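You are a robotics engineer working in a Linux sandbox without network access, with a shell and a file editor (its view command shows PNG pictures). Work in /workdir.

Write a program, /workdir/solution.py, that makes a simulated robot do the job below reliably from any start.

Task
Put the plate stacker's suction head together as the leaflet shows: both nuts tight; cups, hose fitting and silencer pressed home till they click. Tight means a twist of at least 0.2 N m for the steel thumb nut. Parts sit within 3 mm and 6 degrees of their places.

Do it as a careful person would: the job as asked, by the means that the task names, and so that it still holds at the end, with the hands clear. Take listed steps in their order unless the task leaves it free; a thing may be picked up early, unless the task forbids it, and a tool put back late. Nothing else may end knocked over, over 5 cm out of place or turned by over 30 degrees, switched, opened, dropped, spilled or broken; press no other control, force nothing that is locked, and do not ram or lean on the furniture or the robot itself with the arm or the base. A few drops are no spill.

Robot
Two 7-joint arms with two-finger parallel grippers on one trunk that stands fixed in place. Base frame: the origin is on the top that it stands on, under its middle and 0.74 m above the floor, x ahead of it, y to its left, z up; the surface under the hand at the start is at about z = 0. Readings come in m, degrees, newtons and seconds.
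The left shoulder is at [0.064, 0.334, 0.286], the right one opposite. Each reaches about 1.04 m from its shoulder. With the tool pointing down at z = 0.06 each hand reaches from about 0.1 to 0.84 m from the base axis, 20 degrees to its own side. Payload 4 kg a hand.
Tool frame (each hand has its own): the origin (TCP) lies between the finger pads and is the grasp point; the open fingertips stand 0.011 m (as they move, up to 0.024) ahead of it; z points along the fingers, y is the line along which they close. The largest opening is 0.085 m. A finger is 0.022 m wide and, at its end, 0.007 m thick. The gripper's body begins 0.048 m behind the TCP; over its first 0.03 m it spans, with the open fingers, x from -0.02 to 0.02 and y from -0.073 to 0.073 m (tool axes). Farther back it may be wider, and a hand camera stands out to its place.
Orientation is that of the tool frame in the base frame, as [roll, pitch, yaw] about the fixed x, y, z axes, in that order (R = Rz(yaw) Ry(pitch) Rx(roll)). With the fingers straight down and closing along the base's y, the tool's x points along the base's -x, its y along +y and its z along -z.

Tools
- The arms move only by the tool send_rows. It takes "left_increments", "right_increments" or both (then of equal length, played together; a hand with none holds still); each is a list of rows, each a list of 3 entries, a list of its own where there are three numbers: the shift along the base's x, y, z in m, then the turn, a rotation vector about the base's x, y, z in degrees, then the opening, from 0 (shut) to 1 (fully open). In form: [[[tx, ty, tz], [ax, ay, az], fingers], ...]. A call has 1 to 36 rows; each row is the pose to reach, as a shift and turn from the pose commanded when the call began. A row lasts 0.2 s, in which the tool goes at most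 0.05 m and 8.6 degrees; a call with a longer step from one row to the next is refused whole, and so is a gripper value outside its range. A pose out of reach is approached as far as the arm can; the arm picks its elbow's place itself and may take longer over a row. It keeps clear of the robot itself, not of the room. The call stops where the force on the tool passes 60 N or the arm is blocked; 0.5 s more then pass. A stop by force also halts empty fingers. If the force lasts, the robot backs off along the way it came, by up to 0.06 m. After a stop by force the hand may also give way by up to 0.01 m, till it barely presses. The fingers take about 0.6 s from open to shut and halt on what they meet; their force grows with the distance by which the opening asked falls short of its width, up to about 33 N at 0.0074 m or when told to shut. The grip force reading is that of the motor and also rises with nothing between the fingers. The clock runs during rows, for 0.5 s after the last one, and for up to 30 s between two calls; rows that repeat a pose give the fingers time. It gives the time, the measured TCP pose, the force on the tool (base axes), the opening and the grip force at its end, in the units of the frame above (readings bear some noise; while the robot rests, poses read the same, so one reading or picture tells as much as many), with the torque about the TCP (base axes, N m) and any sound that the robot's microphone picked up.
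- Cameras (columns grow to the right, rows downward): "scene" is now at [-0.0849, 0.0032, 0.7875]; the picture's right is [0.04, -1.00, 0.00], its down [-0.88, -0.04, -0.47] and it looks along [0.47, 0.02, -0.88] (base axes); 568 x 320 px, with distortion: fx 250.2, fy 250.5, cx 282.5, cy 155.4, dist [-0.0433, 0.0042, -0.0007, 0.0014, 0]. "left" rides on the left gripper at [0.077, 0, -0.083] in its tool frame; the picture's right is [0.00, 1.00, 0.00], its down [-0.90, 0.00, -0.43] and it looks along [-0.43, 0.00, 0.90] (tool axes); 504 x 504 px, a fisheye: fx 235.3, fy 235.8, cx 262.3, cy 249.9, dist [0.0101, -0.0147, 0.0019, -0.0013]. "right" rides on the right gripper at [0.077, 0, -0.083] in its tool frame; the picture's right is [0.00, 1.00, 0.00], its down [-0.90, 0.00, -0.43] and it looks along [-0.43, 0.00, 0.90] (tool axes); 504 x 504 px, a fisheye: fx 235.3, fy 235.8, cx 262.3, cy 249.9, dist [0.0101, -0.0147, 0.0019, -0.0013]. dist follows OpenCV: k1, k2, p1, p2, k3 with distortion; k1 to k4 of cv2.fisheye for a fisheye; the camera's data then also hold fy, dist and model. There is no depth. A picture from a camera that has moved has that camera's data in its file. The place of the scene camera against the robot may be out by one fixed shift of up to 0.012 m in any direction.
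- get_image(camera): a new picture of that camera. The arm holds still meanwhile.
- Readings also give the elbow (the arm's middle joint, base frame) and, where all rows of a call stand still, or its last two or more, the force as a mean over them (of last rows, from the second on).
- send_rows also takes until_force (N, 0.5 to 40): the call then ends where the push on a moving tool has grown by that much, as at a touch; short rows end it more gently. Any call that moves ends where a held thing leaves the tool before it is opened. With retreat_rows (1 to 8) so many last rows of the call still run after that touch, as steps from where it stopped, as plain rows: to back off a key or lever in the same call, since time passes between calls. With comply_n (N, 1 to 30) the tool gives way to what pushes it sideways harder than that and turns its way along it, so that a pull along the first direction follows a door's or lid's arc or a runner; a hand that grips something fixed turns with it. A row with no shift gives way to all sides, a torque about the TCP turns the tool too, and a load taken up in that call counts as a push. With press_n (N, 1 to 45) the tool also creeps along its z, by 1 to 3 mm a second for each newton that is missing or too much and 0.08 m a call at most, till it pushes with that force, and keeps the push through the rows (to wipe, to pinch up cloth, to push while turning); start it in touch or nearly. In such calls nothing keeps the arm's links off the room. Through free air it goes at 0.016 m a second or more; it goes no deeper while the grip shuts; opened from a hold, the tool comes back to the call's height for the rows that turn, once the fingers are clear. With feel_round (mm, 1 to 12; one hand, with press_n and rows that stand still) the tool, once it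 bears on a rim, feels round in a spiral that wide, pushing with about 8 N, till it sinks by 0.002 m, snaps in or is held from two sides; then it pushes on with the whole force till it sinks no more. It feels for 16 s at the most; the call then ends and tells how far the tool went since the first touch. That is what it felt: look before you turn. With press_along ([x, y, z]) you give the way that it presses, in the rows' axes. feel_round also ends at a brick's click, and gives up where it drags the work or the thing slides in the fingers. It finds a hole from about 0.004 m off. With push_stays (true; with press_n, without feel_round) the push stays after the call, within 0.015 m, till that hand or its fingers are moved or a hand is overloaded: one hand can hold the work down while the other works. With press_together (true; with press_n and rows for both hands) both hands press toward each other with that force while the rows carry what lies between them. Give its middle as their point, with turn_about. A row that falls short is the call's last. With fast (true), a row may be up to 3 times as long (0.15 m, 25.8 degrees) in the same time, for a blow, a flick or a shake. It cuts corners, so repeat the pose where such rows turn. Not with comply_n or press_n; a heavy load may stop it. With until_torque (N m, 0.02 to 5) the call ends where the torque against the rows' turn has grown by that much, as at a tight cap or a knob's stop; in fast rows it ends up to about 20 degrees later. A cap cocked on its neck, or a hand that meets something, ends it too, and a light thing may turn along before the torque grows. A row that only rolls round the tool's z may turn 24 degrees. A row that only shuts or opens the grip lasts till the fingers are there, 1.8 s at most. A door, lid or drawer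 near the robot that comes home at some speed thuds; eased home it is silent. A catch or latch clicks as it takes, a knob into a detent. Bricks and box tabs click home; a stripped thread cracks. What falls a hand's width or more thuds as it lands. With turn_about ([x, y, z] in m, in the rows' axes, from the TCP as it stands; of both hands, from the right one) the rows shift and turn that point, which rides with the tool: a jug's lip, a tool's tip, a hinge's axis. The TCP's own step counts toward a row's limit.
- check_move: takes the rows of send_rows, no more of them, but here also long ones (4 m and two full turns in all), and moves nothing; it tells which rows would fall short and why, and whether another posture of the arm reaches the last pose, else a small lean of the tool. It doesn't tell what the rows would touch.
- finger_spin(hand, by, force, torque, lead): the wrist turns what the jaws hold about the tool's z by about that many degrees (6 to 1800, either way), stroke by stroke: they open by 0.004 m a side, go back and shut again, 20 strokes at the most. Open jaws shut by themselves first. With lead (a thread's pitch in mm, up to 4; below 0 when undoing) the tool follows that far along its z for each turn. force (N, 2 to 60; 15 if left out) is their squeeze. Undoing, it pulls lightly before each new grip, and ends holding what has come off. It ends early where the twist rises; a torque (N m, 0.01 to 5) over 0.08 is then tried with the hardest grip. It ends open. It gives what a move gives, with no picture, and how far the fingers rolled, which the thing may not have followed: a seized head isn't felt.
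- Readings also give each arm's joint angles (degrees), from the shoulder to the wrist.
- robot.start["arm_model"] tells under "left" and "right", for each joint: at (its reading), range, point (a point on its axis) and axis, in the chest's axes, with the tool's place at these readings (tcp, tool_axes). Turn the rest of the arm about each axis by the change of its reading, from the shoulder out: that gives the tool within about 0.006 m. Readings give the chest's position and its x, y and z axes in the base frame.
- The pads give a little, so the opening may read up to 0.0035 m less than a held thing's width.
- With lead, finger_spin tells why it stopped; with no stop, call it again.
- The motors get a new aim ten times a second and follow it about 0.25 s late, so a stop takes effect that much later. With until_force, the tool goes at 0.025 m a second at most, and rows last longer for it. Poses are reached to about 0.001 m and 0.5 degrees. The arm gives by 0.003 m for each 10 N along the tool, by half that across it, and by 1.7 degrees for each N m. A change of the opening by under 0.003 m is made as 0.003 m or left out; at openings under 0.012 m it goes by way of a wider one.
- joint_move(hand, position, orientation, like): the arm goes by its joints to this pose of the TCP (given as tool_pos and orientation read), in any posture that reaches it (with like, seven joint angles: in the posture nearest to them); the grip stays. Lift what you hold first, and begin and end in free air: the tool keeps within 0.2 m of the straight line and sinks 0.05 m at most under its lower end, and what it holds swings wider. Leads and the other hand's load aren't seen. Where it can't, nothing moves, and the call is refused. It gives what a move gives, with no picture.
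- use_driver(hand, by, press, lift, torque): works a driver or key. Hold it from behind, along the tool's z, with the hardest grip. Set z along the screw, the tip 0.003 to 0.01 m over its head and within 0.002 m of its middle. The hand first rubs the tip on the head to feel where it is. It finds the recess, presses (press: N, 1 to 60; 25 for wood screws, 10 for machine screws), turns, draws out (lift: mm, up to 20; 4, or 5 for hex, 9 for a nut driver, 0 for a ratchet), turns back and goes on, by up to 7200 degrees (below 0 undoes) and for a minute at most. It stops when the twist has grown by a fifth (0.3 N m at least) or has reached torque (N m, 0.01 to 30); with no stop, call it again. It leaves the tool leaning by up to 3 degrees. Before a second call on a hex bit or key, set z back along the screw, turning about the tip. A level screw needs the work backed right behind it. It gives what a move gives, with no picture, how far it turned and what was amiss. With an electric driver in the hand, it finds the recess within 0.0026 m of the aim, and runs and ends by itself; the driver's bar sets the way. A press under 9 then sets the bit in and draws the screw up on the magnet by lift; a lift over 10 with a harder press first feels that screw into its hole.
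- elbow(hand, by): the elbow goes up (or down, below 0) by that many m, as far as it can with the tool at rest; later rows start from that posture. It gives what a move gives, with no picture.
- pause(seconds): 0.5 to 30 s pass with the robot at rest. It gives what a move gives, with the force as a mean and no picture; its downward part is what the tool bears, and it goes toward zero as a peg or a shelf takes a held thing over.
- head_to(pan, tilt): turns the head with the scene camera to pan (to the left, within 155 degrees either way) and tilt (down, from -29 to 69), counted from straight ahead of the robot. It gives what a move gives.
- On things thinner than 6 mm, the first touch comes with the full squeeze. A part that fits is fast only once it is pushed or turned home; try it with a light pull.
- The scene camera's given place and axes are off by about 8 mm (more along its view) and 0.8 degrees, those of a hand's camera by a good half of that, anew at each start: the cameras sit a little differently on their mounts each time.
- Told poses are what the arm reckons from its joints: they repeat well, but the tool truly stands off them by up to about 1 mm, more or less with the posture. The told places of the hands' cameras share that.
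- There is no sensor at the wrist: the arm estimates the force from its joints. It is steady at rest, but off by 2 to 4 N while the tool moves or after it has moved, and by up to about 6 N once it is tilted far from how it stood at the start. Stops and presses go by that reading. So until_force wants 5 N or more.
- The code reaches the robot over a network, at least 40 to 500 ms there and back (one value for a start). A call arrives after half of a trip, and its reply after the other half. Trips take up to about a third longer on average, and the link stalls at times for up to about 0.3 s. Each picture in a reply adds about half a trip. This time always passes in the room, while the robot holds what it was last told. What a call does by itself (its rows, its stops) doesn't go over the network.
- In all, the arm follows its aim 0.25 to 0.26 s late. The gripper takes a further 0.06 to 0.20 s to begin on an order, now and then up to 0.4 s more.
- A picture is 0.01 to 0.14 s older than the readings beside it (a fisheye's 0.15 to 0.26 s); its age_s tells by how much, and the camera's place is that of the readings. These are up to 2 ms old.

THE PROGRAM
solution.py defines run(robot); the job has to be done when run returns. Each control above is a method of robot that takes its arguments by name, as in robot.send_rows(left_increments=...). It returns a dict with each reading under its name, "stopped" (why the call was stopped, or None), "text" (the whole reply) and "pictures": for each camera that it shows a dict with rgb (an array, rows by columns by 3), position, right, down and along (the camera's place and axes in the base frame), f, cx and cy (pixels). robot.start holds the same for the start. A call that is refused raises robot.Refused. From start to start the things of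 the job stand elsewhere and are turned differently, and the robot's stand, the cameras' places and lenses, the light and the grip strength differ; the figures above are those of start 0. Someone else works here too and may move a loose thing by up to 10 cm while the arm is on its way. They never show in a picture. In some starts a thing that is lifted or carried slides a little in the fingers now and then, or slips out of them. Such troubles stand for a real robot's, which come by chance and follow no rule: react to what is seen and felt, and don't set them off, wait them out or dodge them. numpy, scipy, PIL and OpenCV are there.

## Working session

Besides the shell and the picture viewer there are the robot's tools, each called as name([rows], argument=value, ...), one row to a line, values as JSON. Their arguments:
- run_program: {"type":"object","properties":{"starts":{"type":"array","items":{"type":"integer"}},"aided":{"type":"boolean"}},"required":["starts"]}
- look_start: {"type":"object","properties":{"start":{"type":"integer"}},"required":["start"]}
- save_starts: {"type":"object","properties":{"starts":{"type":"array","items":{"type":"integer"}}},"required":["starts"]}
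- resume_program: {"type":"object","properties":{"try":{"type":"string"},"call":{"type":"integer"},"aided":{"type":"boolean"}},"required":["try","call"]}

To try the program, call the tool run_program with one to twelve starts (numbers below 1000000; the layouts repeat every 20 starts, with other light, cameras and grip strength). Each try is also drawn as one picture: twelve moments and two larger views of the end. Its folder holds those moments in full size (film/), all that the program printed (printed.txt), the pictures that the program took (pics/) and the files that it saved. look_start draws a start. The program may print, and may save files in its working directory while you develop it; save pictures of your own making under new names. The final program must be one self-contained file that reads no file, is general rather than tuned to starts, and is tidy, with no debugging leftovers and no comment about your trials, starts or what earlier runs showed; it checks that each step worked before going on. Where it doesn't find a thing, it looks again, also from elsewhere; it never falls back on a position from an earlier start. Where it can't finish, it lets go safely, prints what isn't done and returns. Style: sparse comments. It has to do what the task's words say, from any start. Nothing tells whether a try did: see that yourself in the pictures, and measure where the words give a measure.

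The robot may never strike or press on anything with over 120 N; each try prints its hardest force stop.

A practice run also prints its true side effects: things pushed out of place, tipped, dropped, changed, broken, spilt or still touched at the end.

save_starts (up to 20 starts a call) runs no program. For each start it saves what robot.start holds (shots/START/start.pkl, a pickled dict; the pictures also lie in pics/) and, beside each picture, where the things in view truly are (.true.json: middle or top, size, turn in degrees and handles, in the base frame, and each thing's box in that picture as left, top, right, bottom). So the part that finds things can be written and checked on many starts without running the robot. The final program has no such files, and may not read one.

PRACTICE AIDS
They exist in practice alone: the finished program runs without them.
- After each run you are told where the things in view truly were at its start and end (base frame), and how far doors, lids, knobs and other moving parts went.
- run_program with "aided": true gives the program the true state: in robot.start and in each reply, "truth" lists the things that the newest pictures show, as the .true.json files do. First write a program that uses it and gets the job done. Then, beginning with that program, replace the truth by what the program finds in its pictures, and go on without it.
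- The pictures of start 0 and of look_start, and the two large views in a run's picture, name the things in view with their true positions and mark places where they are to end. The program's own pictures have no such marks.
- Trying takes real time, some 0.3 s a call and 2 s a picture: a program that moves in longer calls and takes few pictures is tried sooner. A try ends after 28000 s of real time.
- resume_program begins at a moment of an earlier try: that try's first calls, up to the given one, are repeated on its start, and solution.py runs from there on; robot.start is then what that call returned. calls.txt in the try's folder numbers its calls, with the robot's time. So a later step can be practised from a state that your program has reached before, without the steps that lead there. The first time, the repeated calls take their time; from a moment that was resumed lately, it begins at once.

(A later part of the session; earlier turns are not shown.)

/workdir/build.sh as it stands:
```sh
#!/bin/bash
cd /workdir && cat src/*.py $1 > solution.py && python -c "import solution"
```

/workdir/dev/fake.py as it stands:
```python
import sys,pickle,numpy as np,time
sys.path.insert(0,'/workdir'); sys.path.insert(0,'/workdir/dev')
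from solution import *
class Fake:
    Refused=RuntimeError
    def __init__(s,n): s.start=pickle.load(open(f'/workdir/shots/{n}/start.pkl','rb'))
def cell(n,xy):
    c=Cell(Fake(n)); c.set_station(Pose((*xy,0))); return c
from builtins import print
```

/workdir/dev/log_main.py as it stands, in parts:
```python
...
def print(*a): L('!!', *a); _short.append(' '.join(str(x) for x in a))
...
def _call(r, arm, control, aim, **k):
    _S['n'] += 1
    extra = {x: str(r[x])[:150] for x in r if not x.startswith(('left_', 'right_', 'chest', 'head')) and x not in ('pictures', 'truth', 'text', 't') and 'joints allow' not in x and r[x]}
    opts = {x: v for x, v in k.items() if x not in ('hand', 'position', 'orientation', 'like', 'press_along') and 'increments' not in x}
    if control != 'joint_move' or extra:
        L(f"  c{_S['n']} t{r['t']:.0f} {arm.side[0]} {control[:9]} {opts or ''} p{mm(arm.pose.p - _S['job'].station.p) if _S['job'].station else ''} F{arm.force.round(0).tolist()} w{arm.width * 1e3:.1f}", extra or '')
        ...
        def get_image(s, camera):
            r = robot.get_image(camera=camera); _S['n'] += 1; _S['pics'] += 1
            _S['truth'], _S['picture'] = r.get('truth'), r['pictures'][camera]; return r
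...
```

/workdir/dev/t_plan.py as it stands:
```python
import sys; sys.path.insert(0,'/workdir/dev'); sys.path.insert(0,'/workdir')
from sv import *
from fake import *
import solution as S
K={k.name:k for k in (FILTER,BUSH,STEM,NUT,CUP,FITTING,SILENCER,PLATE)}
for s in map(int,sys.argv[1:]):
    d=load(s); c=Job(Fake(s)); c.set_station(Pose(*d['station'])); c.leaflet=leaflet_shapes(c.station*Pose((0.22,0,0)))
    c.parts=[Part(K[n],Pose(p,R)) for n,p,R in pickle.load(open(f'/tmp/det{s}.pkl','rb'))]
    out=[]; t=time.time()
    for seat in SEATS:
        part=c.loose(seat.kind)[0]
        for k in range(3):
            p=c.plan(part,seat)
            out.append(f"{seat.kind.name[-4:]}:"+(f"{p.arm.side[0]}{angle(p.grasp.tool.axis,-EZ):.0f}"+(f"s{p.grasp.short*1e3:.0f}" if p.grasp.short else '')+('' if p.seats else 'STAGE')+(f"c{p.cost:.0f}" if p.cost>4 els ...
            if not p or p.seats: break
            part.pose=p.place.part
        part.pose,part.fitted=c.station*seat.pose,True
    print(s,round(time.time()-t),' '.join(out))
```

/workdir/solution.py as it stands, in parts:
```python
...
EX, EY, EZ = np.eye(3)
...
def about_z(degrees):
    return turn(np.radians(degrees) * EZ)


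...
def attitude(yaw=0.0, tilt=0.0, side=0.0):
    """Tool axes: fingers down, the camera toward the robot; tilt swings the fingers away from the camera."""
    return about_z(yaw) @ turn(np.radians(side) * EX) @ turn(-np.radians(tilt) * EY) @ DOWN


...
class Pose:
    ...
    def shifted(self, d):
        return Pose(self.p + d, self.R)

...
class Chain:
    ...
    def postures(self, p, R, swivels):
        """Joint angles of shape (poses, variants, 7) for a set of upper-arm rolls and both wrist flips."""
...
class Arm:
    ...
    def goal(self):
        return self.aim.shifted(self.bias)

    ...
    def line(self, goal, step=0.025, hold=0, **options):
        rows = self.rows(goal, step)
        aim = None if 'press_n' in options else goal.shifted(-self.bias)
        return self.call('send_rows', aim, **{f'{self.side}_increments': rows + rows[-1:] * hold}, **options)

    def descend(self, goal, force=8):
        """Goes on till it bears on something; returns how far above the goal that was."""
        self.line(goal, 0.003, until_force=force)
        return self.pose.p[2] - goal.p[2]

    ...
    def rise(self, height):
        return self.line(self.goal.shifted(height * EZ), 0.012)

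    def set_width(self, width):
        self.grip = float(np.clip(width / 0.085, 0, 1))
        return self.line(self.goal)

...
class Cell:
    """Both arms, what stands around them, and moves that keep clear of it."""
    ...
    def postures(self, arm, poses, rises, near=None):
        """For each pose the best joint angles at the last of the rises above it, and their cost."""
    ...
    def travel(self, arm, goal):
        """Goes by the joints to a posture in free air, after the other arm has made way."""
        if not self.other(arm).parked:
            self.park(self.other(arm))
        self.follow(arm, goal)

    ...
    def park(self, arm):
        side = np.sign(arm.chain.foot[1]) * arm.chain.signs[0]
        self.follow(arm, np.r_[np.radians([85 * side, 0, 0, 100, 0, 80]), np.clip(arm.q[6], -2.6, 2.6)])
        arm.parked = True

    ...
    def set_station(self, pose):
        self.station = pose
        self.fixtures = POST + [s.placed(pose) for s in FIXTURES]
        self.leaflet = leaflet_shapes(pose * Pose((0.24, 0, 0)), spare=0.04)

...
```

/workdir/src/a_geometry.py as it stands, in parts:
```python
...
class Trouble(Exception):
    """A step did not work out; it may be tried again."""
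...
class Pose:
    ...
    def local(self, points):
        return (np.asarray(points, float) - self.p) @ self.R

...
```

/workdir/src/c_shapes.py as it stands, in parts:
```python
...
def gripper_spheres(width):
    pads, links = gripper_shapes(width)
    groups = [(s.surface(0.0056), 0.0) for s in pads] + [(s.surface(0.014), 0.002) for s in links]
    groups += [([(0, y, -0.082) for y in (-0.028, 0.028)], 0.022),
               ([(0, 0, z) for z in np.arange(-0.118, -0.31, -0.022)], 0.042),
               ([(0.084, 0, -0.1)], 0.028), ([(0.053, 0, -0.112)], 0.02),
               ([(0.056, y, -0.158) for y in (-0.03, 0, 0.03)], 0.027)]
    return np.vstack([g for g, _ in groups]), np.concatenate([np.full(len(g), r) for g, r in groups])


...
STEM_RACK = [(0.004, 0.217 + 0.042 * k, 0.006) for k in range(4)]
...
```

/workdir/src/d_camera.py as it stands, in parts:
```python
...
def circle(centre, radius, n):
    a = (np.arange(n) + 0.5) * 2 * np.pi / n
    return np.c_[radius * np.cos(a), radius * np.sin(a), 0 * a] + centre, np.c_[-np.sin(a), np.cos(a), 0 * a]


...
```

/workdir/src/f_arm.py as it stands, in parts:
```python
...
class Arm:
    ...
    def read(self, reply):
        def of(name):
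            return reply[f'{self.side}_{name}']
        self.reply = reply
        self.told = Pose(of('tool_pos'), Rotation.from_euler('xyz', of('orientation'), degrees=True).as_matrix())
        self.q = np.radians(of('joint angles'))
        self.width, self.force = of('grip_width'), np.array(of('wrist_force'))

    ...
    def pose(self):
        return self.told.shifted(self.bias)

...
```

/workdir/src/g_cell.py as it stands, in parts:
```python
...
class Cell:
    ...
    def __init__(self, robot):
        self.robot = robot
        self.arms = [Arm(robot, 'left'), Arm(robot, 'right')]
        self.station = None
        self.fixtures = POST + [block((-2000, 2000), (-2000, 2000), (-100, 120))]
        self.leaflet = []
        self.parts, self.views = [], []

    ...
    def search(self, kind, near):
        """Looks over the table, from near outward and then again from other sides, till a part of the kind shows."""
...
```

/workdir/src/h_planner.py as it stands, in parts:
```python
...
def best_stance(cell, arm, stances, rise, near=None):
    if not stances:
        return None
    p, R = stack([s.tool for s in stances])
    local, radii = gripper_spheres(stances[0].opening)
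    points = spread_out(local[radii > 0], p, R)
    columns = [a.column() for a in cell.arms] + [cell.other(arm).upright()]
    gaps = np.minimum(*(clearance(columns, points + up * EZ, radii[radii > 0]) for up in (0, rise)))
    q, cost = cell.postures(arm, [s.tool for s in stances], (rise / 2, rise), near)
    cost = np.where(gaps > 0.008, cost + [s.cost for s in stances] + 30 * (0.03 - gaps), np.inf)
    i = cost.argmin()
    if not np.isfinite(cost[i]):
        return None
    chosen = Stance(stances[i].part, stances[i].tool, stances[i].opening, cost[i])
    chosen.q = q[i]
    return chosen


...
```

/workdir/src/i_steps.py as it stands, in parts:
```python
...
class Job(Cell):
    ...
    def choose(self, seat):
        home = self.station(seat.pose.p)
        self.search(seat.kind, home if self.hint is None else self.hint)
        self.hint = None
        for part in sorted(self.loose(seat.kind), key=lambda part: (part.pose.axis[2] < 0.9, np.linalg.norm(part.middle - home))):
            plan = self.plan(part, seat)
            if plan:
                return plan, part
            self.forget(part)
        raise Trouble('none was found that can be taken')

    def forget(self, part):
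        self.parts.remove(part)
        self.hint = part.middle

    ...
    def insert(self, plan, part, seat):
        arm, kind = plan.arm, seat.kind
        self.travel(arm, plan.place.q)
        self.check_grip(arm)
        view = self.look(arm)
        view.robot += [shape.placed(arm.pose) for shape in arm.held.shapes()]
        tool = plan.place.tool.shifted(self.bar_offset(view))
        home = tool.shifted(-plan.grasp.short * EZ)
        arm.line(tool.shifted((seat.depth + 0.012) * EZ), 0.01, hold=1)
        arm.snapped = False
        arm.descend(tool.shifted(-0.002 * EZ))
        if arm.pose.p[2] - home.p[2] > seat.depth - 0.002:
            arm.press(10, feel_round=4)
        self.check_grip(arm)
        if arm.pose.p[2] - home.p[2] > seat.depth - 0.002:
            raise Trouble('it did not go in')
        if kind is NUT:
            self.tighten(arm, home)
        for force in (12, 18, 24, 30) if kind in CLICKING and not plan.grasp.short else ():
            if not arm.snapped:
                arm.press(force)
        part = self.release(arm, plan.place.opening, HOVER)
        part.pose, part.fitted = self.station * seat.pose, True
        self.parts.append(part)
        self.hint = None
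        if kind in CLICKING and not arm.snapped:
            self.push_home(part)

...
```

resume_program(try="014_start10", call=140)

```text
start 10: the program ran to its end; ended at 282 s after 13 calls; force stops 0; side effects: none; picture: runs/015_start10/film.png
truly, at the start (base frame, m): guide bush middle [0.038, 0.249, 0.016], turned -35.0 degrees; plunger stem middle [0.244, 0.253, 0.039], turned -90.0 degrees; guide bush middle [0.35, -0.007, 0.016], turned -96.0 degrees; plunger stem middle [0.244, 0.211, 0.039], turned -90.0 degrees; guide bush middle [0.433, 0.01, 0.016], turned -39.0 degrees; plunger stem middle [0.244, 0.169, 0.039], turned -90.0 degrees; guide bush middle [0.347, -0.059, 0.016], turned 100.0 degrees; plunger stem middle [0.244, 0.127, 0.039], turned -90.0 degrees; dust filter middle [0.435, -0.233, 0.019], turned -154.0 degrees; keeper plate middle [0.34, 0.17, 0.015], turned -90.0 degrees; suction cup middle [0.198, -0.307, 0.031], turned -90.0 degrees; suction cup middle [0.198, -0.349, 0.031], turned -90.0 degrees; suction cup middle [0.198, -0.391, 0.031], turned -90.0 degrees; suction cup middle [0.198, -0.433, 0.031], turned -90.0 degrees; steel thumb nut middle [0.102, -0.247, 0.008], turned -8.0 degrees; steel thumb nut middle [0.367, -0.12, 0.008], turned -133.0 degrees
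truly, at the end (base frame, m): guide bush middle [0.086, 0.087, 0.016], turned 40.0 degrees; plunger stem middle [0.244, 0.253, 0.039], turned -90.0 degrees; guide bush middle [0.257, -0.055, 0.045], turned -97.0 degrees; guide bush middle [0.223, -0.054, 0.045], turned 36.0 degrees; guide bush middle [0.257, -0.126, 0.045], turned 128.0 degrees; plunger stem middle [0.244, 0.127, 0.039], turned -90.0 degrees; dust filter middle [0.239, -0.09, 0.047], turned -79.0 degrees; keeper plate middle [0.34, 0.17, 0.015], turned -90.0 degrees; suction cup middle [0.198, -0.307, 0.031], turned -90.0 degrees; suction cup middle [0.198, -0.349, 0.031], turned -90.0 degrees; suction cup middle [0.198, -0.391, 0.031], turned -90.0 degrees; suction cup middle [0.198, -0.433, 0.031], turned -90.0 degrees; steel thumb nut middle [0.102, -0.247, 0.008], turned -8.0 degrees; steel thumb nut middle [0.367, -0.12, 0.008], turned -133.0 degrees; silencer middle [0.115, -0.445, 0.008], turned 126.0 degrees; small positive plate middle [0.255, 0.877, 0.058], turned 90.0 degrees
50.0 [-1.8  0.4  1.5] [0.04, -0.3, 0.19] [ 61.  78. -25.  50.  -5. 107. 147.] [0.265, 0.0271, 0.374] None
47.2 [-1.3 -1.2  2.3] [0.22, -0.35, -0.13] [ 61.  79. -25.  50.  -4. 107. 147.] [0.265, 0.0268, 0.3719] None
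43.9 [-2.1  1.1 -0.1] [-0.24, -0.34, 0.17] [ 61.  79. -25.  50.  -4. 107. 147.] [0.2648, 0.0279, 0.3691] None
41.2 [-2.2 -0.4  0.5] [-0.07, -0.36, -0.03] [ 61.  79. -25.  49.  -4. 107. 147.] [0.265, 0.028, 0.367] None
38.4 [-2.3 -0.4  0. ] [-0.15, -0.32, -0.06] [ 61.  80. -25.  49.  -4. 107. 147.] [0.265, 0.0288, 0.365] None
35.6 [-2.4 -1.7  0.8] [-0.06, -0.41, -0.22] [ 61.  80. -25.  49.  -4. 106. 147.] [0.265, 0.0288, 0.365] None
34.6 [-2.8 -2.1  5.2] [0.2, -0.68, -0.22] [ 61.  79. -25.  50.  -4. 105. 147.] [0.2649, 0.0278, 0.367] None
33.3 [-2.9 -5.2 10.8] [0.64, -1.07, -0.5] [ 61.  79. -25.  51.  -4. 104. 147.] [0.2662, 0.0269, 0.371] None
32.3 [-2.9 -4.4 13.2] [0.71, -1.22, -0.44] [ 61.  78. -25.  52.  -4. 103. 147.] [0.2649, 0.027, 0.374] None
```

```bash
cd /workdir && cat > /tmp/t.py <<'E'
import sys; sys.path.insert(0,'/workdir/dev')
from fake import *
c=cell(10,(0.2397,-0.0896)); arm=c.arms[1]
q=np.radians([61,80,-25,49,-4,106,147]); T=arm.chain.pose(q); print(T.p-c.station.p,T.R.round(2))
T=Pose(c.station((-0.1395,0.1915,0.0355)),T.R)
for y in range(196,365,14): print(y,(T.local(c.station((-0.064,y*1e-3,0.032)))*1e3).round())
for p in STEM_RACK: print((T.local(c.station(np.add(p,(0,0,0.065))))*1e3).round())
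E
python /tmp/t.py; ls runs/015_start10/pics runs/015_start10/film
```

```text
[-0.13957603  0.1914307   0.03218523] [[-0.36 -0.7  -0.61]
 [-0.35  0.71 -0.61]
 [ 0.86 -0.01 -0.5 ]]
196 [-32. -50. -47.]
210 [-37. -40. -56.]
224 [-42. -30. -64.]
238 [-47. -20. -73.]
252 [-52. -10. -81.]
266 [-57.  -0. -90.]
280 [-62.  10. -98.]
294 [ -66.   20. -107.]
308 [ -71.   30. -115.]
322 [ -76.   40. -124.]
336 [ -81.   49. -132.]
350 [ -86.   59. -141.]
364 [ -91.   69. -150.]
[ -30.  -83. -121.]
[ -45.  -53. -147.]
[ -60.  -23. -172.]
[ -75.    6. -198.]
runs/015_start10/film:
00_0s.png
01_20s.png
02_45s.png
03_62s.png
04_79s.png
05_104s.png
06_127s.png
07_152s.png
08_179s.png
09_213s.png
10_253s.png
11_282s.png

runs/015_start10/pics:
173_left.json
173_left.png
174_right.json
174_right.png
184_right.json
184_right.png
185_scene.json
185_scene.png
```

```bash
cd /workdir && python - <<'E'
from PIL import Image
a=Image.open('runs/015_start10/pics/173_left.png').convert('RGB'); b=Image.open('runs/015_start10/pics/185_scene.png').convert('RGB'); c=Image.open('runs/015_start10/pics/184_right.png').convert('RGB').rotate(180)
b=b.crop((130,110,290,270)).resize((504,504),Image.LANCZOS).point(lambda v:min(255,int(255*(v/255)**.55)))
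o=Image.new('RGB',(1008,504)); o.paste(b,(0,0)); o.paste(c,(504,0)); o.save('/tmp/m.png')
E
```

```text
(no output)
```

View /tmp/m.png

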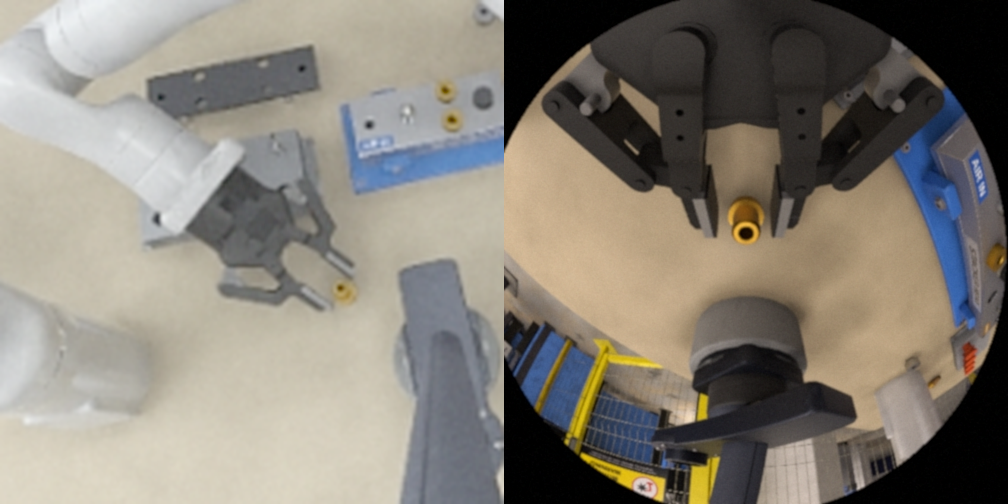

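```bash
cd /workdir && cat > dev/x_main.py <<'E'

def run(robot):
    robot.start['pictures'] = {s: robot.get_image(camera=s)['pictures'][s] for s in ('left', 'right')}
    c = Cell(robot); c.set_station(Pose((0.2397, -0.0896, 0))); arm = c.arms[1]; arm.grip = arm.width / 0.085
    arm.rise(0.08); c.park(arm); arm = c.arms[0]; arm.set_width(0)
    for lean, roll in ((72, 0), (84, 0), (78, 30), (78, -30), (78, 55)):
        R = attitude(180, -lean) @ about_z(roll)
        q, cost = c.postures(arm, [Pose((0.62, 0.38, 0.13), R)], ())
        if not np.isfinite(cost[0]): print('none', lean, roll); continue
        c.travel(arm, q[0]); arm.line(Pose((0.62, 0.38, 0.075), R), hold=2)
        arm.descend(Pose((0.62, 0.38, 0.01), R), 7); z = arm.pose.p[2]; arm.rise(0.004)
        def mean():
            rs = [robot.pause(seconds=0.5) for _ in range(4)]
            return np.mean([r['left_wrist_force'] for r in rs], 0), np.mean([r['left_ft_torque'] for r in rs], 0)
        f0, t0 = mean(); arm.line(arm.goal.shifted(-0.012 * EZ), 0.003); f, t = mean(); f, t = f - f0, t - t0
        r = np.cross(f, t) / (f @ f); r = r + f * (-z - r[2]) / f[2]
        print(lean, roll, 'x', R[:, 0].round(2), 'z', round(z * 1e3, 1), f.round(1), 'at', (r @ R * 1e3).round())
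        arm.line(Pose((0.62, 0.38, 0.13), R))
E
./build.sh dev/x_main.py; python - <<'E'
from solution import *
print((attitude(180,-72)).round(2))
E
```

```text
[[ 0.31 -0.    0.95]
 [-0.   -1.   -0.  ]
 [ 0.95  0.   -0.31]]
```

resume_program(try="014_start10", call=140)

```text
start 10: the program ran to its end; ended at 392 s after 79 calls; force stops 0; side effects: none; picture: runs/016_start10/film.png
truly, at the start (base frame, m): guide bush middle [0.038, 0.249, 0.016], turned -35.0 degrees; plunger stem middle [0.244, 0.253, 0.039], turned -90.0 degrees; guide bush middle [0.35, -0.007, 0.016], turned -96.0 degrees; plunger stem middle [0.244, 0.211, 0.039], turned -90.0 degrees; guide bush middle [0.433, 0.01, 0.016], turned -39.0 degrees; plunger stem middle [0.244, 0.169, 0.039], turned -90.0 degrees; guide bush middle [0.347, -0.059, 0.016], turned 100.0 degrees; plunger stem middle [0.244, 0.127, 0.039], turned -90.0 degrees; dust filter middle [0.435, -0.233, 0.019], turned -154.0 degrees; keeper plate middle [0.34, 0.17, 0.015], turned -90.0 degrees; suction cup middle [0.198, -0.307, 0.031], turned -90.0 degrees; suction cup middle [0.198, -0.349, 0.031], turned -90.0 degrees; suction cup middle [0.198, -0.391, 0.031], turned -90.0 degrees; suction cup middle [0.198, -0.433, 0.031], turned -90.0 degrees; steel thumb nut middle [0.102, -0.247, 0.008], turned -8.0 degrees; steel thumb nut middle [0.367, -0.12, 0.008], turned -133.0 degrees
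truly, at the end (base frame, m): guide bush middle [0.086, 0.087, 0.016], turned 40.0 degrees; plunger stem middle [0.244, 0.253, 0.039], turned -90.0 degrees; guide bush middle [0.257, -0.055, 0.045], turned -97.0 degrees; plunger stem middle [0.244, 0.211, 0.039], turned -90.0 degrees; guide bush middle [0.223, -0.054, 0.045], turned 36.0 degrees; plunger stem middle [0.244, 0.169, 0.039], turned -90.0 degrees; guide bush middle [0.257, -0.126, 0.045], turned 128.0 degrees; plunger stem middle [0.244, 0.127, 0.039], turned -90.0 degrees; dust filter middle [0.239, -0.09, 0.047], turned -79.0 degrees; keeper plate middle [0.34, 0.17, 0.015], turned -90.0 degrees; suction cup middle [0.198, -0.307, 0.031], turned -90.0 degrees; suction cup middle [0.198, -0.349, 0.031], turned -90.0 degrees; suction cup middle [0.198, -0.391, 0.031], turned -90.0 degrees; suction cup middle [0.198, -0.433, 0.031], turned -90.0 degrees; steel thumb nut middle [0.102, -0.247, 0.008], turned -8.0 degrees; steel thumb nut middle [0.367, -0.12, 0.008], turned -133.0 degrees
72 0 x [ 0.31 -0.    0.95] z 24.3 [-0.2  0.1 14.5] at [-54. -15. -87.]
84 0 x [ 0.1  -0.    0.99] z 44.1 [ 1.6  1.2 13. ] at [-54.  12. -96.]
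78 30 x [ 0.18 -0.5   0.85] z 34.7 [-0.6 -0.4 13. ] at [-48.  18. -73.]
78 -30 x [0.18 0.5  0.85] z 35.2 [ 0.5 -0.9 13.5] at [-47. -30. -94.]
78 55 x [ 0.12 -0.82  0.56] z 42.0 [-1.3 -1.2 15.2] at [-36.  49. -82.]
```

```bash
cd /workdir && python - <<'E'
def sub(f,a,b):
    s=open(f).read(); assert s.count(a)==1,(f,a,s.count(a)); open(f,'w').write(s.replace(a,b))
sub('src/c_shapes.py','''               ([(0, 0, z) for z in np.arange(-0.118, -0.31, -0.022)], 0.042),
''','''               (circle((0, 0, -0.086), 0.053, 24)[0], 0.002), (circle((0, 0, -0.103), 0.037, 10)[0], 0.017),
               ([(0, 0, -0.138)], 0.054), ([(0, 0, z) for z in np.arange(-0.17, -0.31, -0.022)], 0.044),
''')
sub('src/h_planner.py','''    cost = np.where(gaps > 0.008, cost + [s.cost for s in stances] + 30 * (0.03 - gaps), np.inf)
''','''    cost = np.where(gaps > 0.004, cost + [s.cost for s in stances] + 30 * (0.03 - gaps), np.inf)
    for failed in cell.failed:
        cost += 1.5 * (np.linalg.norm(p - failed.p, axis=1) < 0.03) * ((R * failed.R).sum((1, 2)) > 2.7)
''')
sub('src/g_cell.py',"self.parts, self.views = [], []","self.parts, self.views, self.failed = [], [], []")
sub('src/i_steps.py','''            self.forget(part)
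            raise Trouble('the fingers met''','''            self.forget(part)
            self.failed.append(tool)
            raise Trouble('the fingers met''')
sub('src/i_steps.py','''            raise Trouble('it did not go in')''','''            self.failed.append(tool)
            raise Trouble('it did not go in')''')
sub('dev/log_main.py',"str(r[x])[:150] for x in r if not x.startswith(('left_',","str(r[x])[-150:].split('; the commanded')[0].replace('the force on the tool changed by as much as was asked', 'F') if x != 'stopped' else str(r[x]).split('; the commanded')[0].replace('the force on the tool changed by as much as was asked', 'F')[:200] for x in r if not x.startswith(('stopped ', 'left_',")
E
./build.sh dev/log_main.py;  dev/par.sh dev/t_plan.py "0 2 3 4 6 7" "8 10 11 14 15"
```

```text
0 21 lter:r0 bush:r0 bush:r0 bush:r0 bush:l90STAGE bush:l50s6c5 stem:r0 stem:r0 stem:r0 stem:r0 late:r0  nut:r0  nut:r30STAGE  nut:l0  cup:l0  cup:r15  cup:r15  cup:r0 ting:r50c5 ncer:r30s6
2 13 lter:l0 bush:l0 bush:l0 bush:r0 bush:r15s2 stem:r0 stem:r0 stem:l0 stem:l0 late:l0  nut:r0  nut:r30STAGE  nut:l0  cup:l0  cup:l0  cup:l0  cup:l0 ting:l40 ncer:l90STAGE ncer:l40s7c5
3 19 lter:l0 bush:l0 bush:l0 bush:l30s1 bush:l0 stem:r0 stem:r0 stem:r0 stem:r0 late:r0  nut:r0  nut:r0  cup:l0  cup:r15  cup:r15  cup:r0 ting:l90STAGE ting:l50s1c4 ncer:l90STAGE ncer:l30s5c6
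4 37 lter:r0 bush:r0 bush:l0 bush:l0 bush:r75STAGE bush:r50s3c4 stem:r0 stem:r0 stem:l0 stem:l0 late:l0  nut:l0  nut:r0  cup:l0  cup:l0  cup:l0  cup:l0 ting:r90STAGE ting:l60c5 ncer:l90STAGE ncer:l40s7c4
6 11 lter:l0 bush:r0 bush:l0 bush:r15s2 bush:l0 stem:r0 stem:r0 stem:r0 stem:r0 late:l0  nut:l0  nut:r30STAGE  nut:l0  cup:l0  cup:l0  cup:l0  cup:l0 ting:l60c5 ncer:l40s7c4
7 17 lter:l0 bush:l0 bush:l30s6 bush:l0 bush:l15s2 stem:l0 stem:l0 stem:l0 stem:l15 late:l0  nut:r30STAGE  nut:l0  nut:r0STAGE  nut:l0  cup:r0  cup:r15  cup:r15  cup:r15 ting:r60c4 ncer:r90STAGE ncer:r30s5c4
8 13 lter:l0 bush:l0 bush:l0 bush:l0 bush:r15s2 stem:r0 stem:r0 stem:r0 stem:r0 late:l0  nut:l0  nut:r0  cup:l0  cup:l0  cup:l0  cup:l0 ting:r30 ncer:l105STAGE ncer:r30s5c4
10 12 lter:l0 bush:l0 bush:l0 bush:r15s2 bush:l0 stem:r0 stem:r0 stem:r0 stem:r0 late:l0  nut:l0  nut:l30STAGE  nut:l0  cup:l0  cup:l0  cup:l15  cup:r15 ting:r30 ncer:r40s7c5
11 10 lter:l15 bush:l50s3c4 bush:r0 bush:l0 bush:r30s5 stem:r0 stem:r0 stem:r0 stem:r0 late:l0  nut:l0  nut:r0  cup:l0  cup:l0  cup:l0  cup:l0 ting:r50c5 ncer:r30s6
14 6 lter:r15 bush:l0 bush:l0 bush:r0 bush:l0 stem:r0 stem:r0 stem:r0 stem:r0 late:r0  nut:l0  nut:r30STAGE  nut:l0  cup:r15  cup:r0  cup:l0  cup:r15 ting:r30c4 ncer:r40s7c5
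15 29 lter:l0 bush:l0 bush:r0 bush:l0 bush:l0 stem:r0 stem:r0 stem:r0 stem:r0 late:l0  nut:l30STAGE  nut:l0  nut:r0  cup:l0  cup:l0  cup:l15  cup:r15 ting:r90STAGE ting:r30 ncer:l90STAGE ncer:l30s7c5
```

run_program(starts=[10], aided=true)

```text
start 10: the program ran to its end; ended at 1491 s after 532 calls; force stops 0; side effects: none; picture: runs/017_start10/film.png
truly, at the start (base frame, m): guide bush middle [0.038, 0.249, 0.016], turned -35.0 degrees; plunger stem middle [0.244, 0.253, 0.039], turned -90.0 degrees; guide bush middle [0.35, -0.007, 0.016], turned -96.0 degrees; plunger stem middle [0.244, 0.211, 0.039], turned -90.0 degrees; guide bush middle [0.433, 0.01, 0.016], turned -39.0 degrees; plunger stem middle [0.244, 0.169, 0.039], turned -90.0 degrees; guide bush middle [0.347, -0.059, 0.016], turned 100.0 degrees; plunger stem middle [0.244, 0.127, 0.039], turned -90.0 degrees; dust filter middle [0.435, -0.233, 0.019], turned -154.0 degrees; keeper plate middle [0.34, 0.17, 0.015], turned -90.0 degrees; suction cup middle [0.198, -0.307, 0.031], turned -90.0 degrees; suction cup middle [0.198, -0.349, 0.031], turned -90.0 degrees; suction cup middle [0.198, -0.391, 0.031], turned -90.0 degrees; suction cup middle [0.198, -0.433, 0.031], turned -90.0 degrees; steel thumb nut middle [0.102, -0.247, 0.008], turned -8.0 degrees; steel thumb nut middle [0.367, -0.12, 0.008], turned -133.0 degrees
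truly, at the end (base frame, m): guide bush middle [0.223, -0.126, 0.045], turned 101.0 degrees; keeper plate middle [0.239, -0.09, 0.069], turned -90.0 degrees; suction cup middle [0.258, -0.054, 0.102], turned -75.0 degrees; suction cup middle [0.256, -0.126, 0.102], turned -116.0 degrees; suction cup middle [0.224, -0.054, 0.102], turned -135.0 degrees; suction cup middle [0.223, -0.126, 0.102], turned -135.0 degrees; steel thumb nut middle [0.24, -0.168, 0.08], turned -50.0 degrees; steel thumb nut middle [0.24, -0.012, 0.08], turned -155.0 degrees; hose fitting middle [0.24, 0.029, 0.058], turned 67.0 degrees; silencer middle [0.24, -0.209, 0.062], turned -122.0 degrees
silencer: joint_move was refused: it found no way there; nothing moved
silencer: it is not where it was seen
silencer: it is not where it was seen
silencer: none was found that can be taken
The suction head is assembled. | calls 531 real 1250 cpu 134
```

```bash
cd /workdir && cat > dev/brief.py <<'E'
import sys,re
f=sys.argv[1]; a=sys.argv[2] if len(sys.argv)>2 else 'station'; n=int(sys.argv[3]) if len(sys.argv)>3 else 400
L=open(f'/workdir/runs/{f}/log.txt').read().split('\n'); i=next(k for k,l in enumerate(L) if re.search(a,l)); out=[]; last=''
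for l in L[i:]:
    if re.match(r'  c\d+ t\d+ . send_rows  p.* w[\d.]+ $',l) or ' pic ' in l: continue
    if "'until_force': 10" in l and 'stopped' not in l: continue
    if l.startswith('   plan') and l[:32]==last: continue
    if l.startswith('   plan'): last=l[:32]
    if l.startswith('=='): last=''
    l=l.replace('truth-belief','T').replace('send_rows ','').replace("'stopped': ",'').replace(' (right hand)','').replace(' (left hand)','').replace('stopped in ','').replace(', ',' ').replace('.0 ',' ').replace('.0]',']').replace("'",'')
    out.append(l[:170].strip())
print('\n'.join(out[:n]))
E
python dev/brief.py 017_start10 '== guide bush .-17.0, -36'
```

```text
== guide bush [-17 -36 29] cpu 28
plan right seats True tilt 15 short 2.4 low 21.8 open 36 cost 2.4
measured guide bush [-202.2 338.5 16.2] tilt 0 share 0.8 T [0.5 0.3 -0.2] tilt 0
in hand T [0.3 -0.2 0.1] tilt 1
bar offset [0.2 -0.3 -0.1]
c147 t309 r {until_force: 8} p[-12.3 -33.4 78.1] F[-2 -1 3] w20.5
== plunger stem [17 36 35] cpu 42
plan right seats True tilt 0 short 0 low 36 open 24 cost 0.1
measured plunger stem [3.3 216.5 38.9] tilt 0 share 0.58 T [1 0.3 0.1] tilt 0
in hand T [0.9 -0 -0.5] tilt 0
bar offset [0.6 -0.5 0.5]
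c164 t333 r {until_force: 8} p[17.8 35.9 95.7] F[-2 -1 6] w10.1
== plunger stem [17 -36 35] cpu 43
plan right seats True tilt 0 short 0 low 36 open 24 cost 0.2
measured plunger stem [3.2 258.7 38.5] tilt 0 share 0.64 T [1.1 0.1 0.5] tilt 0
in hand T [1.5 0.5 0.1] tilt 0
bar offset [-0.3 -0.1 0]
c180 t358 r {until_force: 8} p[16.7 -36.3 95.6] F[-3 -1 7] w9.7
== plunger stem [-17 36 35] cpu 43
plan right seats True tilt 0 short 0 low 36 open 24 cost 0.2
measured plunger stem [2.9 300.4 38.6] tilt 0 share 0.69 T [1.4 0.3 0.4] tilt 0
in hand T [1.2 0.5 0.2] tilt 0
bar offset [-0.1 -0.5 -0.4]
c196 t383 r {until_force: 8} p[-17.3 35.7 95.6] F[-2 -2 5] w10.1
== plunger stem [-17 -36 35] cpu 44
plan right seats True tilt 0 short 0 low 36 open 24 cost 0.3
measured plunger stem [2.9 343.1 38.5] tilt 0 share 0.72 T [1.4 -0.4 0.5] tilt 0
in hand T [1.9 0.3 -0.1] tilt 0
bar offset [0.1 -0.2 -0.6]
c212 t410 r {until_force: 8} p[-17.1 -36.4 95.2] F[-2 -3 1] w9.7 {row 14: F}
== keeper plate [0 0 67] cpu 45
plan right seats True tilt 0 short 0 low 1 open 70 cost 0.2
measured keeper plate [100.3 259.6 14.4] tilt 0 share 0.96 T [-0 0.1 0.6] tilt 0
in hand T [0.3 -0.5 0.5] tilt 0
bar offset [-0.3 0.1 -0.3]
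c228 t435 r {until_force: 8} p[-0.3 0.1 86.9] F[-1 -1 4] w56.2
== thumb nut [0 78 73] cpu 46
plan right seats True tilt 0 short 0 low 4 open 39 cost 0.1
measured thumb nut [125.8 -30.8 7.7] tilt 0 share 0.8 T [1.5 0.6 0.3] tilt 0
in hand T [0.2 0.4 -0.1] tilt 1
bar offset [-0 -0.2 -0.5]
c245 t458 r {until_force: 8} p[-0 76.9 108.2] F[-1 -0 0] w24.1 {row 8: F}
c246 t507 r finger_sp {by: 720 lead: 1.25 torque: 0.6} p[0.1 78 105.5] F[-1 -1 1] w36 {fingers rolled: 720.0 strokes: 5}
c248 t566 r finger_sp {by: 720 lead: 1.25 torque: 0.6} p[0.2 78 104.5] F[-0 -3 0] w36 {fingers rolled: 720.0 strokes: 5}
c250 t625 r finger_sp {by: 720 lead: 1.25 torque: 0.6} p[-0.4 77.5 102.2] F[-2 -2 1] w36 {fingers rolled: 720.0 strokes: 5}
c252 t673 r finger_sp {by: 720 lead: 1.25 torque: 0.6} p[-0.2 78.7 101.6] F[-2 -2 -0] w36.7 {the twist at the wrist rose to the torque asked for fingers rolled: 348.0 s
== thumb nut [0 -78 73] cpu 47
plan right seats False tilt 30 short 0 low 1.7 open 39 cost 1.4
measured thumb nut [-137.5 -157.4 7.6] tilt 0 share 0.84 T [-0.2 0.1 0.4] tilt 0
c270 t709 r {until_force: 6} p[154.9 -16.1 27.4] F[-0 -1 2] w24.1
plan right seats True tilt 0 short 0 low 4 open 39 cost 0.2
measured thumb nut [150.2 -24.5 7.4] tilt 0 share 0.8 T [0.1 0.2 0.6] tilt 0
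in hand T [0.4 0.2 0.4] tilt 0
bar offset [-0.2 -0.6 -1]
c286 t731 r {until_force: 8} p[-0.3 -78.6 108.3] F[-2 -1 1] w25.6 {row 7: F}
c287 t782 r finger_sp {by: 720 lead: 1.25 torque: 0.6} p[0.5 -77.9 106] F[-2 -0 0] w39.2 {fingers rolled: 720.0 strokes: 5}
c289 t843 r finger_sp {by: 720 lead: 1.25 torque: 0.6} p[0.3 -78.4 104.5] F[-1 -1 -0] w36 {fingers rolled: 720.0 strokes: 6}
c291 t903 r finger_sp {by: 720 lead: 1.25 torque: 0.6} p[0.2 -78.3 103.1] F[-2 -2 0] w36 {fingers rolled: 720.0 strokes: 6}
c293 t953 r finger_sp {by: 720 lead: 1.25 torque: 0.6} p[-0 -78.1 104.6] F[-1 0 1] w36.7 {the twist at the wrist rose to the torque asked for fingers rolled: 408.0 stro
== suction cup [17 36 91] cpu 53
plan left seats True tilt 0 short 0 low 9 open 42 cost 1.3
measured suction cup [-42.1 -217.9 31.3] tilt 0 share 0.67 T [0.4 0.7 -0.3] tilt 0
in hand T [0.5 0 0.1] tilt 0
bar offset [0.1 -0.5 0.1]
c315 t996 l {until_force: 8} p[17.3 35 129.1] F[1 1 8] w27.7
c316 t998 l {press_n: 12} p[17.3 34.7 129.1] F[1 0 11] w27.7
c317 t999 l {press_n: 18} p[17.2 34.5 128.2] F[0 2 18] w27.7 {heard: snap}
== suction cup [17 -36 91] cpu 55
plan left seats True tilt 0 short 0 low 9 open 42 cost 0.9
measured suction cup [-42.3 -259.7 31.2] tilt 0 share 0.62 T [0.6 0.4 -0.2] tilt 0
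in hand T [0.3 0.5 1.8] tilt 2
bar offset [-0.6 1.1 0.1]
c333 t1027 l {until_force: 8} p[16.9 -35.6 135.3] F[2 0 0] w27.7 {row 8: F}
c334 t1045 l {press_n: 10 feel_round: 4} p[17 -35.7 127] F[3 -2 9] w27.7 {the left tool went since the first touch: [-0.0002 -0.0001 -0.0006]}
c335 t1047 l {press_n: 12} p[16.8 -36 126.8] F[3 -1 12] w27.7
c336 t1048 l {press_n: 18} p[17.2 -36.1 126] F[3 1 17] w27.7 {heard: snap}
== suction cup [-17 36 91] cpu 56
plan left seats True tilt 15 short 0 low 10.3 open 42 cost 1.0
measured suction cup [-41.9 -301.3 31.1] tilt 0 share 0.58 T [0.2 0 -0.1] tilt 0
in hand T [-0.1 -0.4 0.1] tilt 0
bar offset [0.5 -0.2 0.7]
c352 t1079 l {until_force: 8} p[-11.7 36.8 128.1] F[1 1 8] w27.7
c353 t1080 l {press_n: 12} p[-11.4 36.3 128] F[1 2 12] w27.7
c354 t1082 l {press_n: 18} p[-11.2 36.7 127] F[-0 3 17] w27.7 {heard: snap}
== suction cup [-17 -36 91] cpu 57
plan left seats True tilt 15 short 0 low 10.3 open 42 cost 0.9
measured suction cup [-42 -343.3 31.1] tilt 0 share 0.64 T [0.3 0 -0.1] tilt 0
in hand T [-0.2 -0.7 0] tilt 0
bar offset [0.3 0.2 0.1]
c371 t1108 l {until_force: 8} p[-11.6 -34.9 128.6] F[1 1 6] w27.7
c372 t1110 l {press_n: 12} p[-11.3 -35.4 128.5] F[0 2 12] w27.7
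c373 t1112 l {press_n: 18} p[-11.1 -35.2 127.4] F[0 3 18] w27.7 {heard: snap}
== hose fitting [0 119 39.5] cpu 59
plan left seats True tilt 30 short 0 low 15.3 open 31 cost 3.3
measured hose fitting [148.1 -187.9 7.9] tilt 90 share 0.67
in hand
bar offset [1.3 0.6 0.9]
c396 t1159 l {until_force: 8} p[11 129.5 84.2] F[1 -2 2] w15.5 {row 9: F}
c397 t1160 l {press_n: 12} p[11.2 129.7 83.9] F[0 -3 11] w15.5
c398 t1162 l {press_n: 18} p[11.3 129.6 83.7] F[0 -2 18] w15.5
c399 t1164 l {press_n: 24} p[11 129.2 82.7] F[-0 -1 23] w15.5 {heard: snap}
== silencer [0 -119 39.5] cpu 60
plan left seats True tilt 40 short 6.6 low 7.1 open 30 cost 5.7
measured silencer [-123.7 -355 8.8] tilt 90 share 0.73
plan left seats True tilt 30 short 5.7 low 8 open 30 cost 4.5
!! silencer: joint_move was refused: it found no way there; nothing moved
in hand
plan right seats False tilt 75 short 0 low 7.8 open 30 cost 1.2
!! silencer: it is not where it was seen
c432 t1242 l {until_force: 6} p[-311.6 230.4 23.1] F[2 -1 1] w85.3
plan None
plan left seats True tilt 30 short 4.7 low 9 open 30 cost 4.4
!! silencer: it is not where it was seen
!! silencer: none was found that can be taken
plan left seats False tilt 90 short 0 low 4.5 open 30 cost 0.8
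measured silencer [16.5 -281.3 28.3] tilt 90 share 0.71
c496 t1418 l {until_force: 6} p[147.1 -55.3 26.4] F[2 1 4] w16.6
plan right seats True tilt 40 short 6.6 low 7.1 open 30 cost 5.5
measured silencer [150.1 -49.1 8.6] tilt 90 share 0.61
in hand
bar offset [1.3 -0.6 0.8]
c519 t1467 r {until_force: 8} p[13 -131.6 77.6] F[-3 -1 2] w16.6
c525 t1477 r {until_force: 8} p[0.6 -119.1 109] F[-0 -1 2] w0 {row 9: F}
c526 t1479 r {press_n: 14} p[0.7 -118.6 109] F[-2 -3 13] w0
c527 t1480 r {press_n: 22} p[0.9 -118.7 107.8] F[-5 -3 22] w0 {heard: snap}
!! The suction head is assembled.
```

```bash
cd /workdir; sed -n '/^== silencer/,/none was found/p' runs/017_start10/log.txt | cut -c1-150 | head -24; sed -n '402,425p' runs/017_start10/calls.txt | tr '\n' ';'
```

```text
== silencer [0.0, -119.0, 39.5] cpu 60
   plan left seats True tilt 40 short 6.6 low 7.1 open 30 cost 5.7
  c405 t1179 l send_rows  p[-115.2, -349.4, 75.1] F[1.0, -1.0, -1.0] w29.9 
  c406 pic 58 left
   measured silencer [-123.7, -355.0, 8.8] tilt 90 share 0.73 
   plan left seats True tilt 30 short 5.7 low 8.0 open 30 cost 4.5
  c408 t1182 l send_rows  p[-113.6, -347.4, 55.5] F[2.0, 0.0, -0.0] w29.9 
  c409 t1185 l send_rows {'until_force': 10} p[-113.4, -348.1, 25.4] F[2.0, -1.0, -1.0] w29.9 
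  c410 t1186 l send_rows  p[-113.3, -348.1, 25.7] F[2.0, -1.0, -1.0] w29.9 
  c411 t1187 l send_rows  p[-113.3, -348.1, 25.6] F[3.0, -2.0, -0.0] w16.6 
  c412 t1188 l send_rows  p[-113.4, -347.7, 75.1] F[1.0, -1.0, -1.0] w16.6 
!! silencer: joint_move was refused: it found no way there; nothing moved
  c414 t1191 l send_rows  p[-113.4, -347.8, 175.0] F[-0.0, -1.0, -1.0] w16.6 
  c416 t1196 l send_rows  p[-17.4, -293.3, 145.2] F[2.0, -1.0, 1.0] w85.3 
  c417 pic 59 left
   in hand 
   plan right seats False tilt 75 short 0.0 low 7.8 open 30 cost 1.2
  c426 pic 60 right
!! silencer: it is not where it was seen
  c431 t1240 l send_rows  p[-312.0, 229.8, 39.4] F[2.0, -3.0, 1.0] w85.3 
  c432 t1242 l send_rows {'until_force': 6} p[-311.6, 230.4, 23.1] F[2.0, -1.0, 1.0] w85.3 
  c433 t1243 l send_rows  p[-311.7, 230.4, 23.3] F[2.0, -1.0, 1.0] w85.3 
  c434 t1244 l send_rows  p[-311.7, 230.2, 73.0] F[2.0, -2.0, 1.0] w85.3 
   plan None
402 1168.6 s joint_move;403 1173.2 s joint_move;404 1177.8 s joint_move;405 1178.9 s send_rows;406 1179.0 s get_image;407 1181.1 s joint_move;408 1182.1 s send_rows;409 1184.7 s send_rows;410 1185.6 s send_rows;411 1186.8 s send_rows;412 1188.3 s send_rows;413 1189.5 s joint_move;414 1191.2 s send_rows;415 1194.9 s joint_move;416 1196.3 s send_rows;417 1196.3 s get_image;418 1202.8 s joint_move;419 1205.5 s joint_move;420 1208.3 s joint_move;421 1210.9 s joint_move;422 1213.6 s joint_move;423 1215.6 s joint_move;424 1218.2 s joint_move;425 1220.8 s joint_move;
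```

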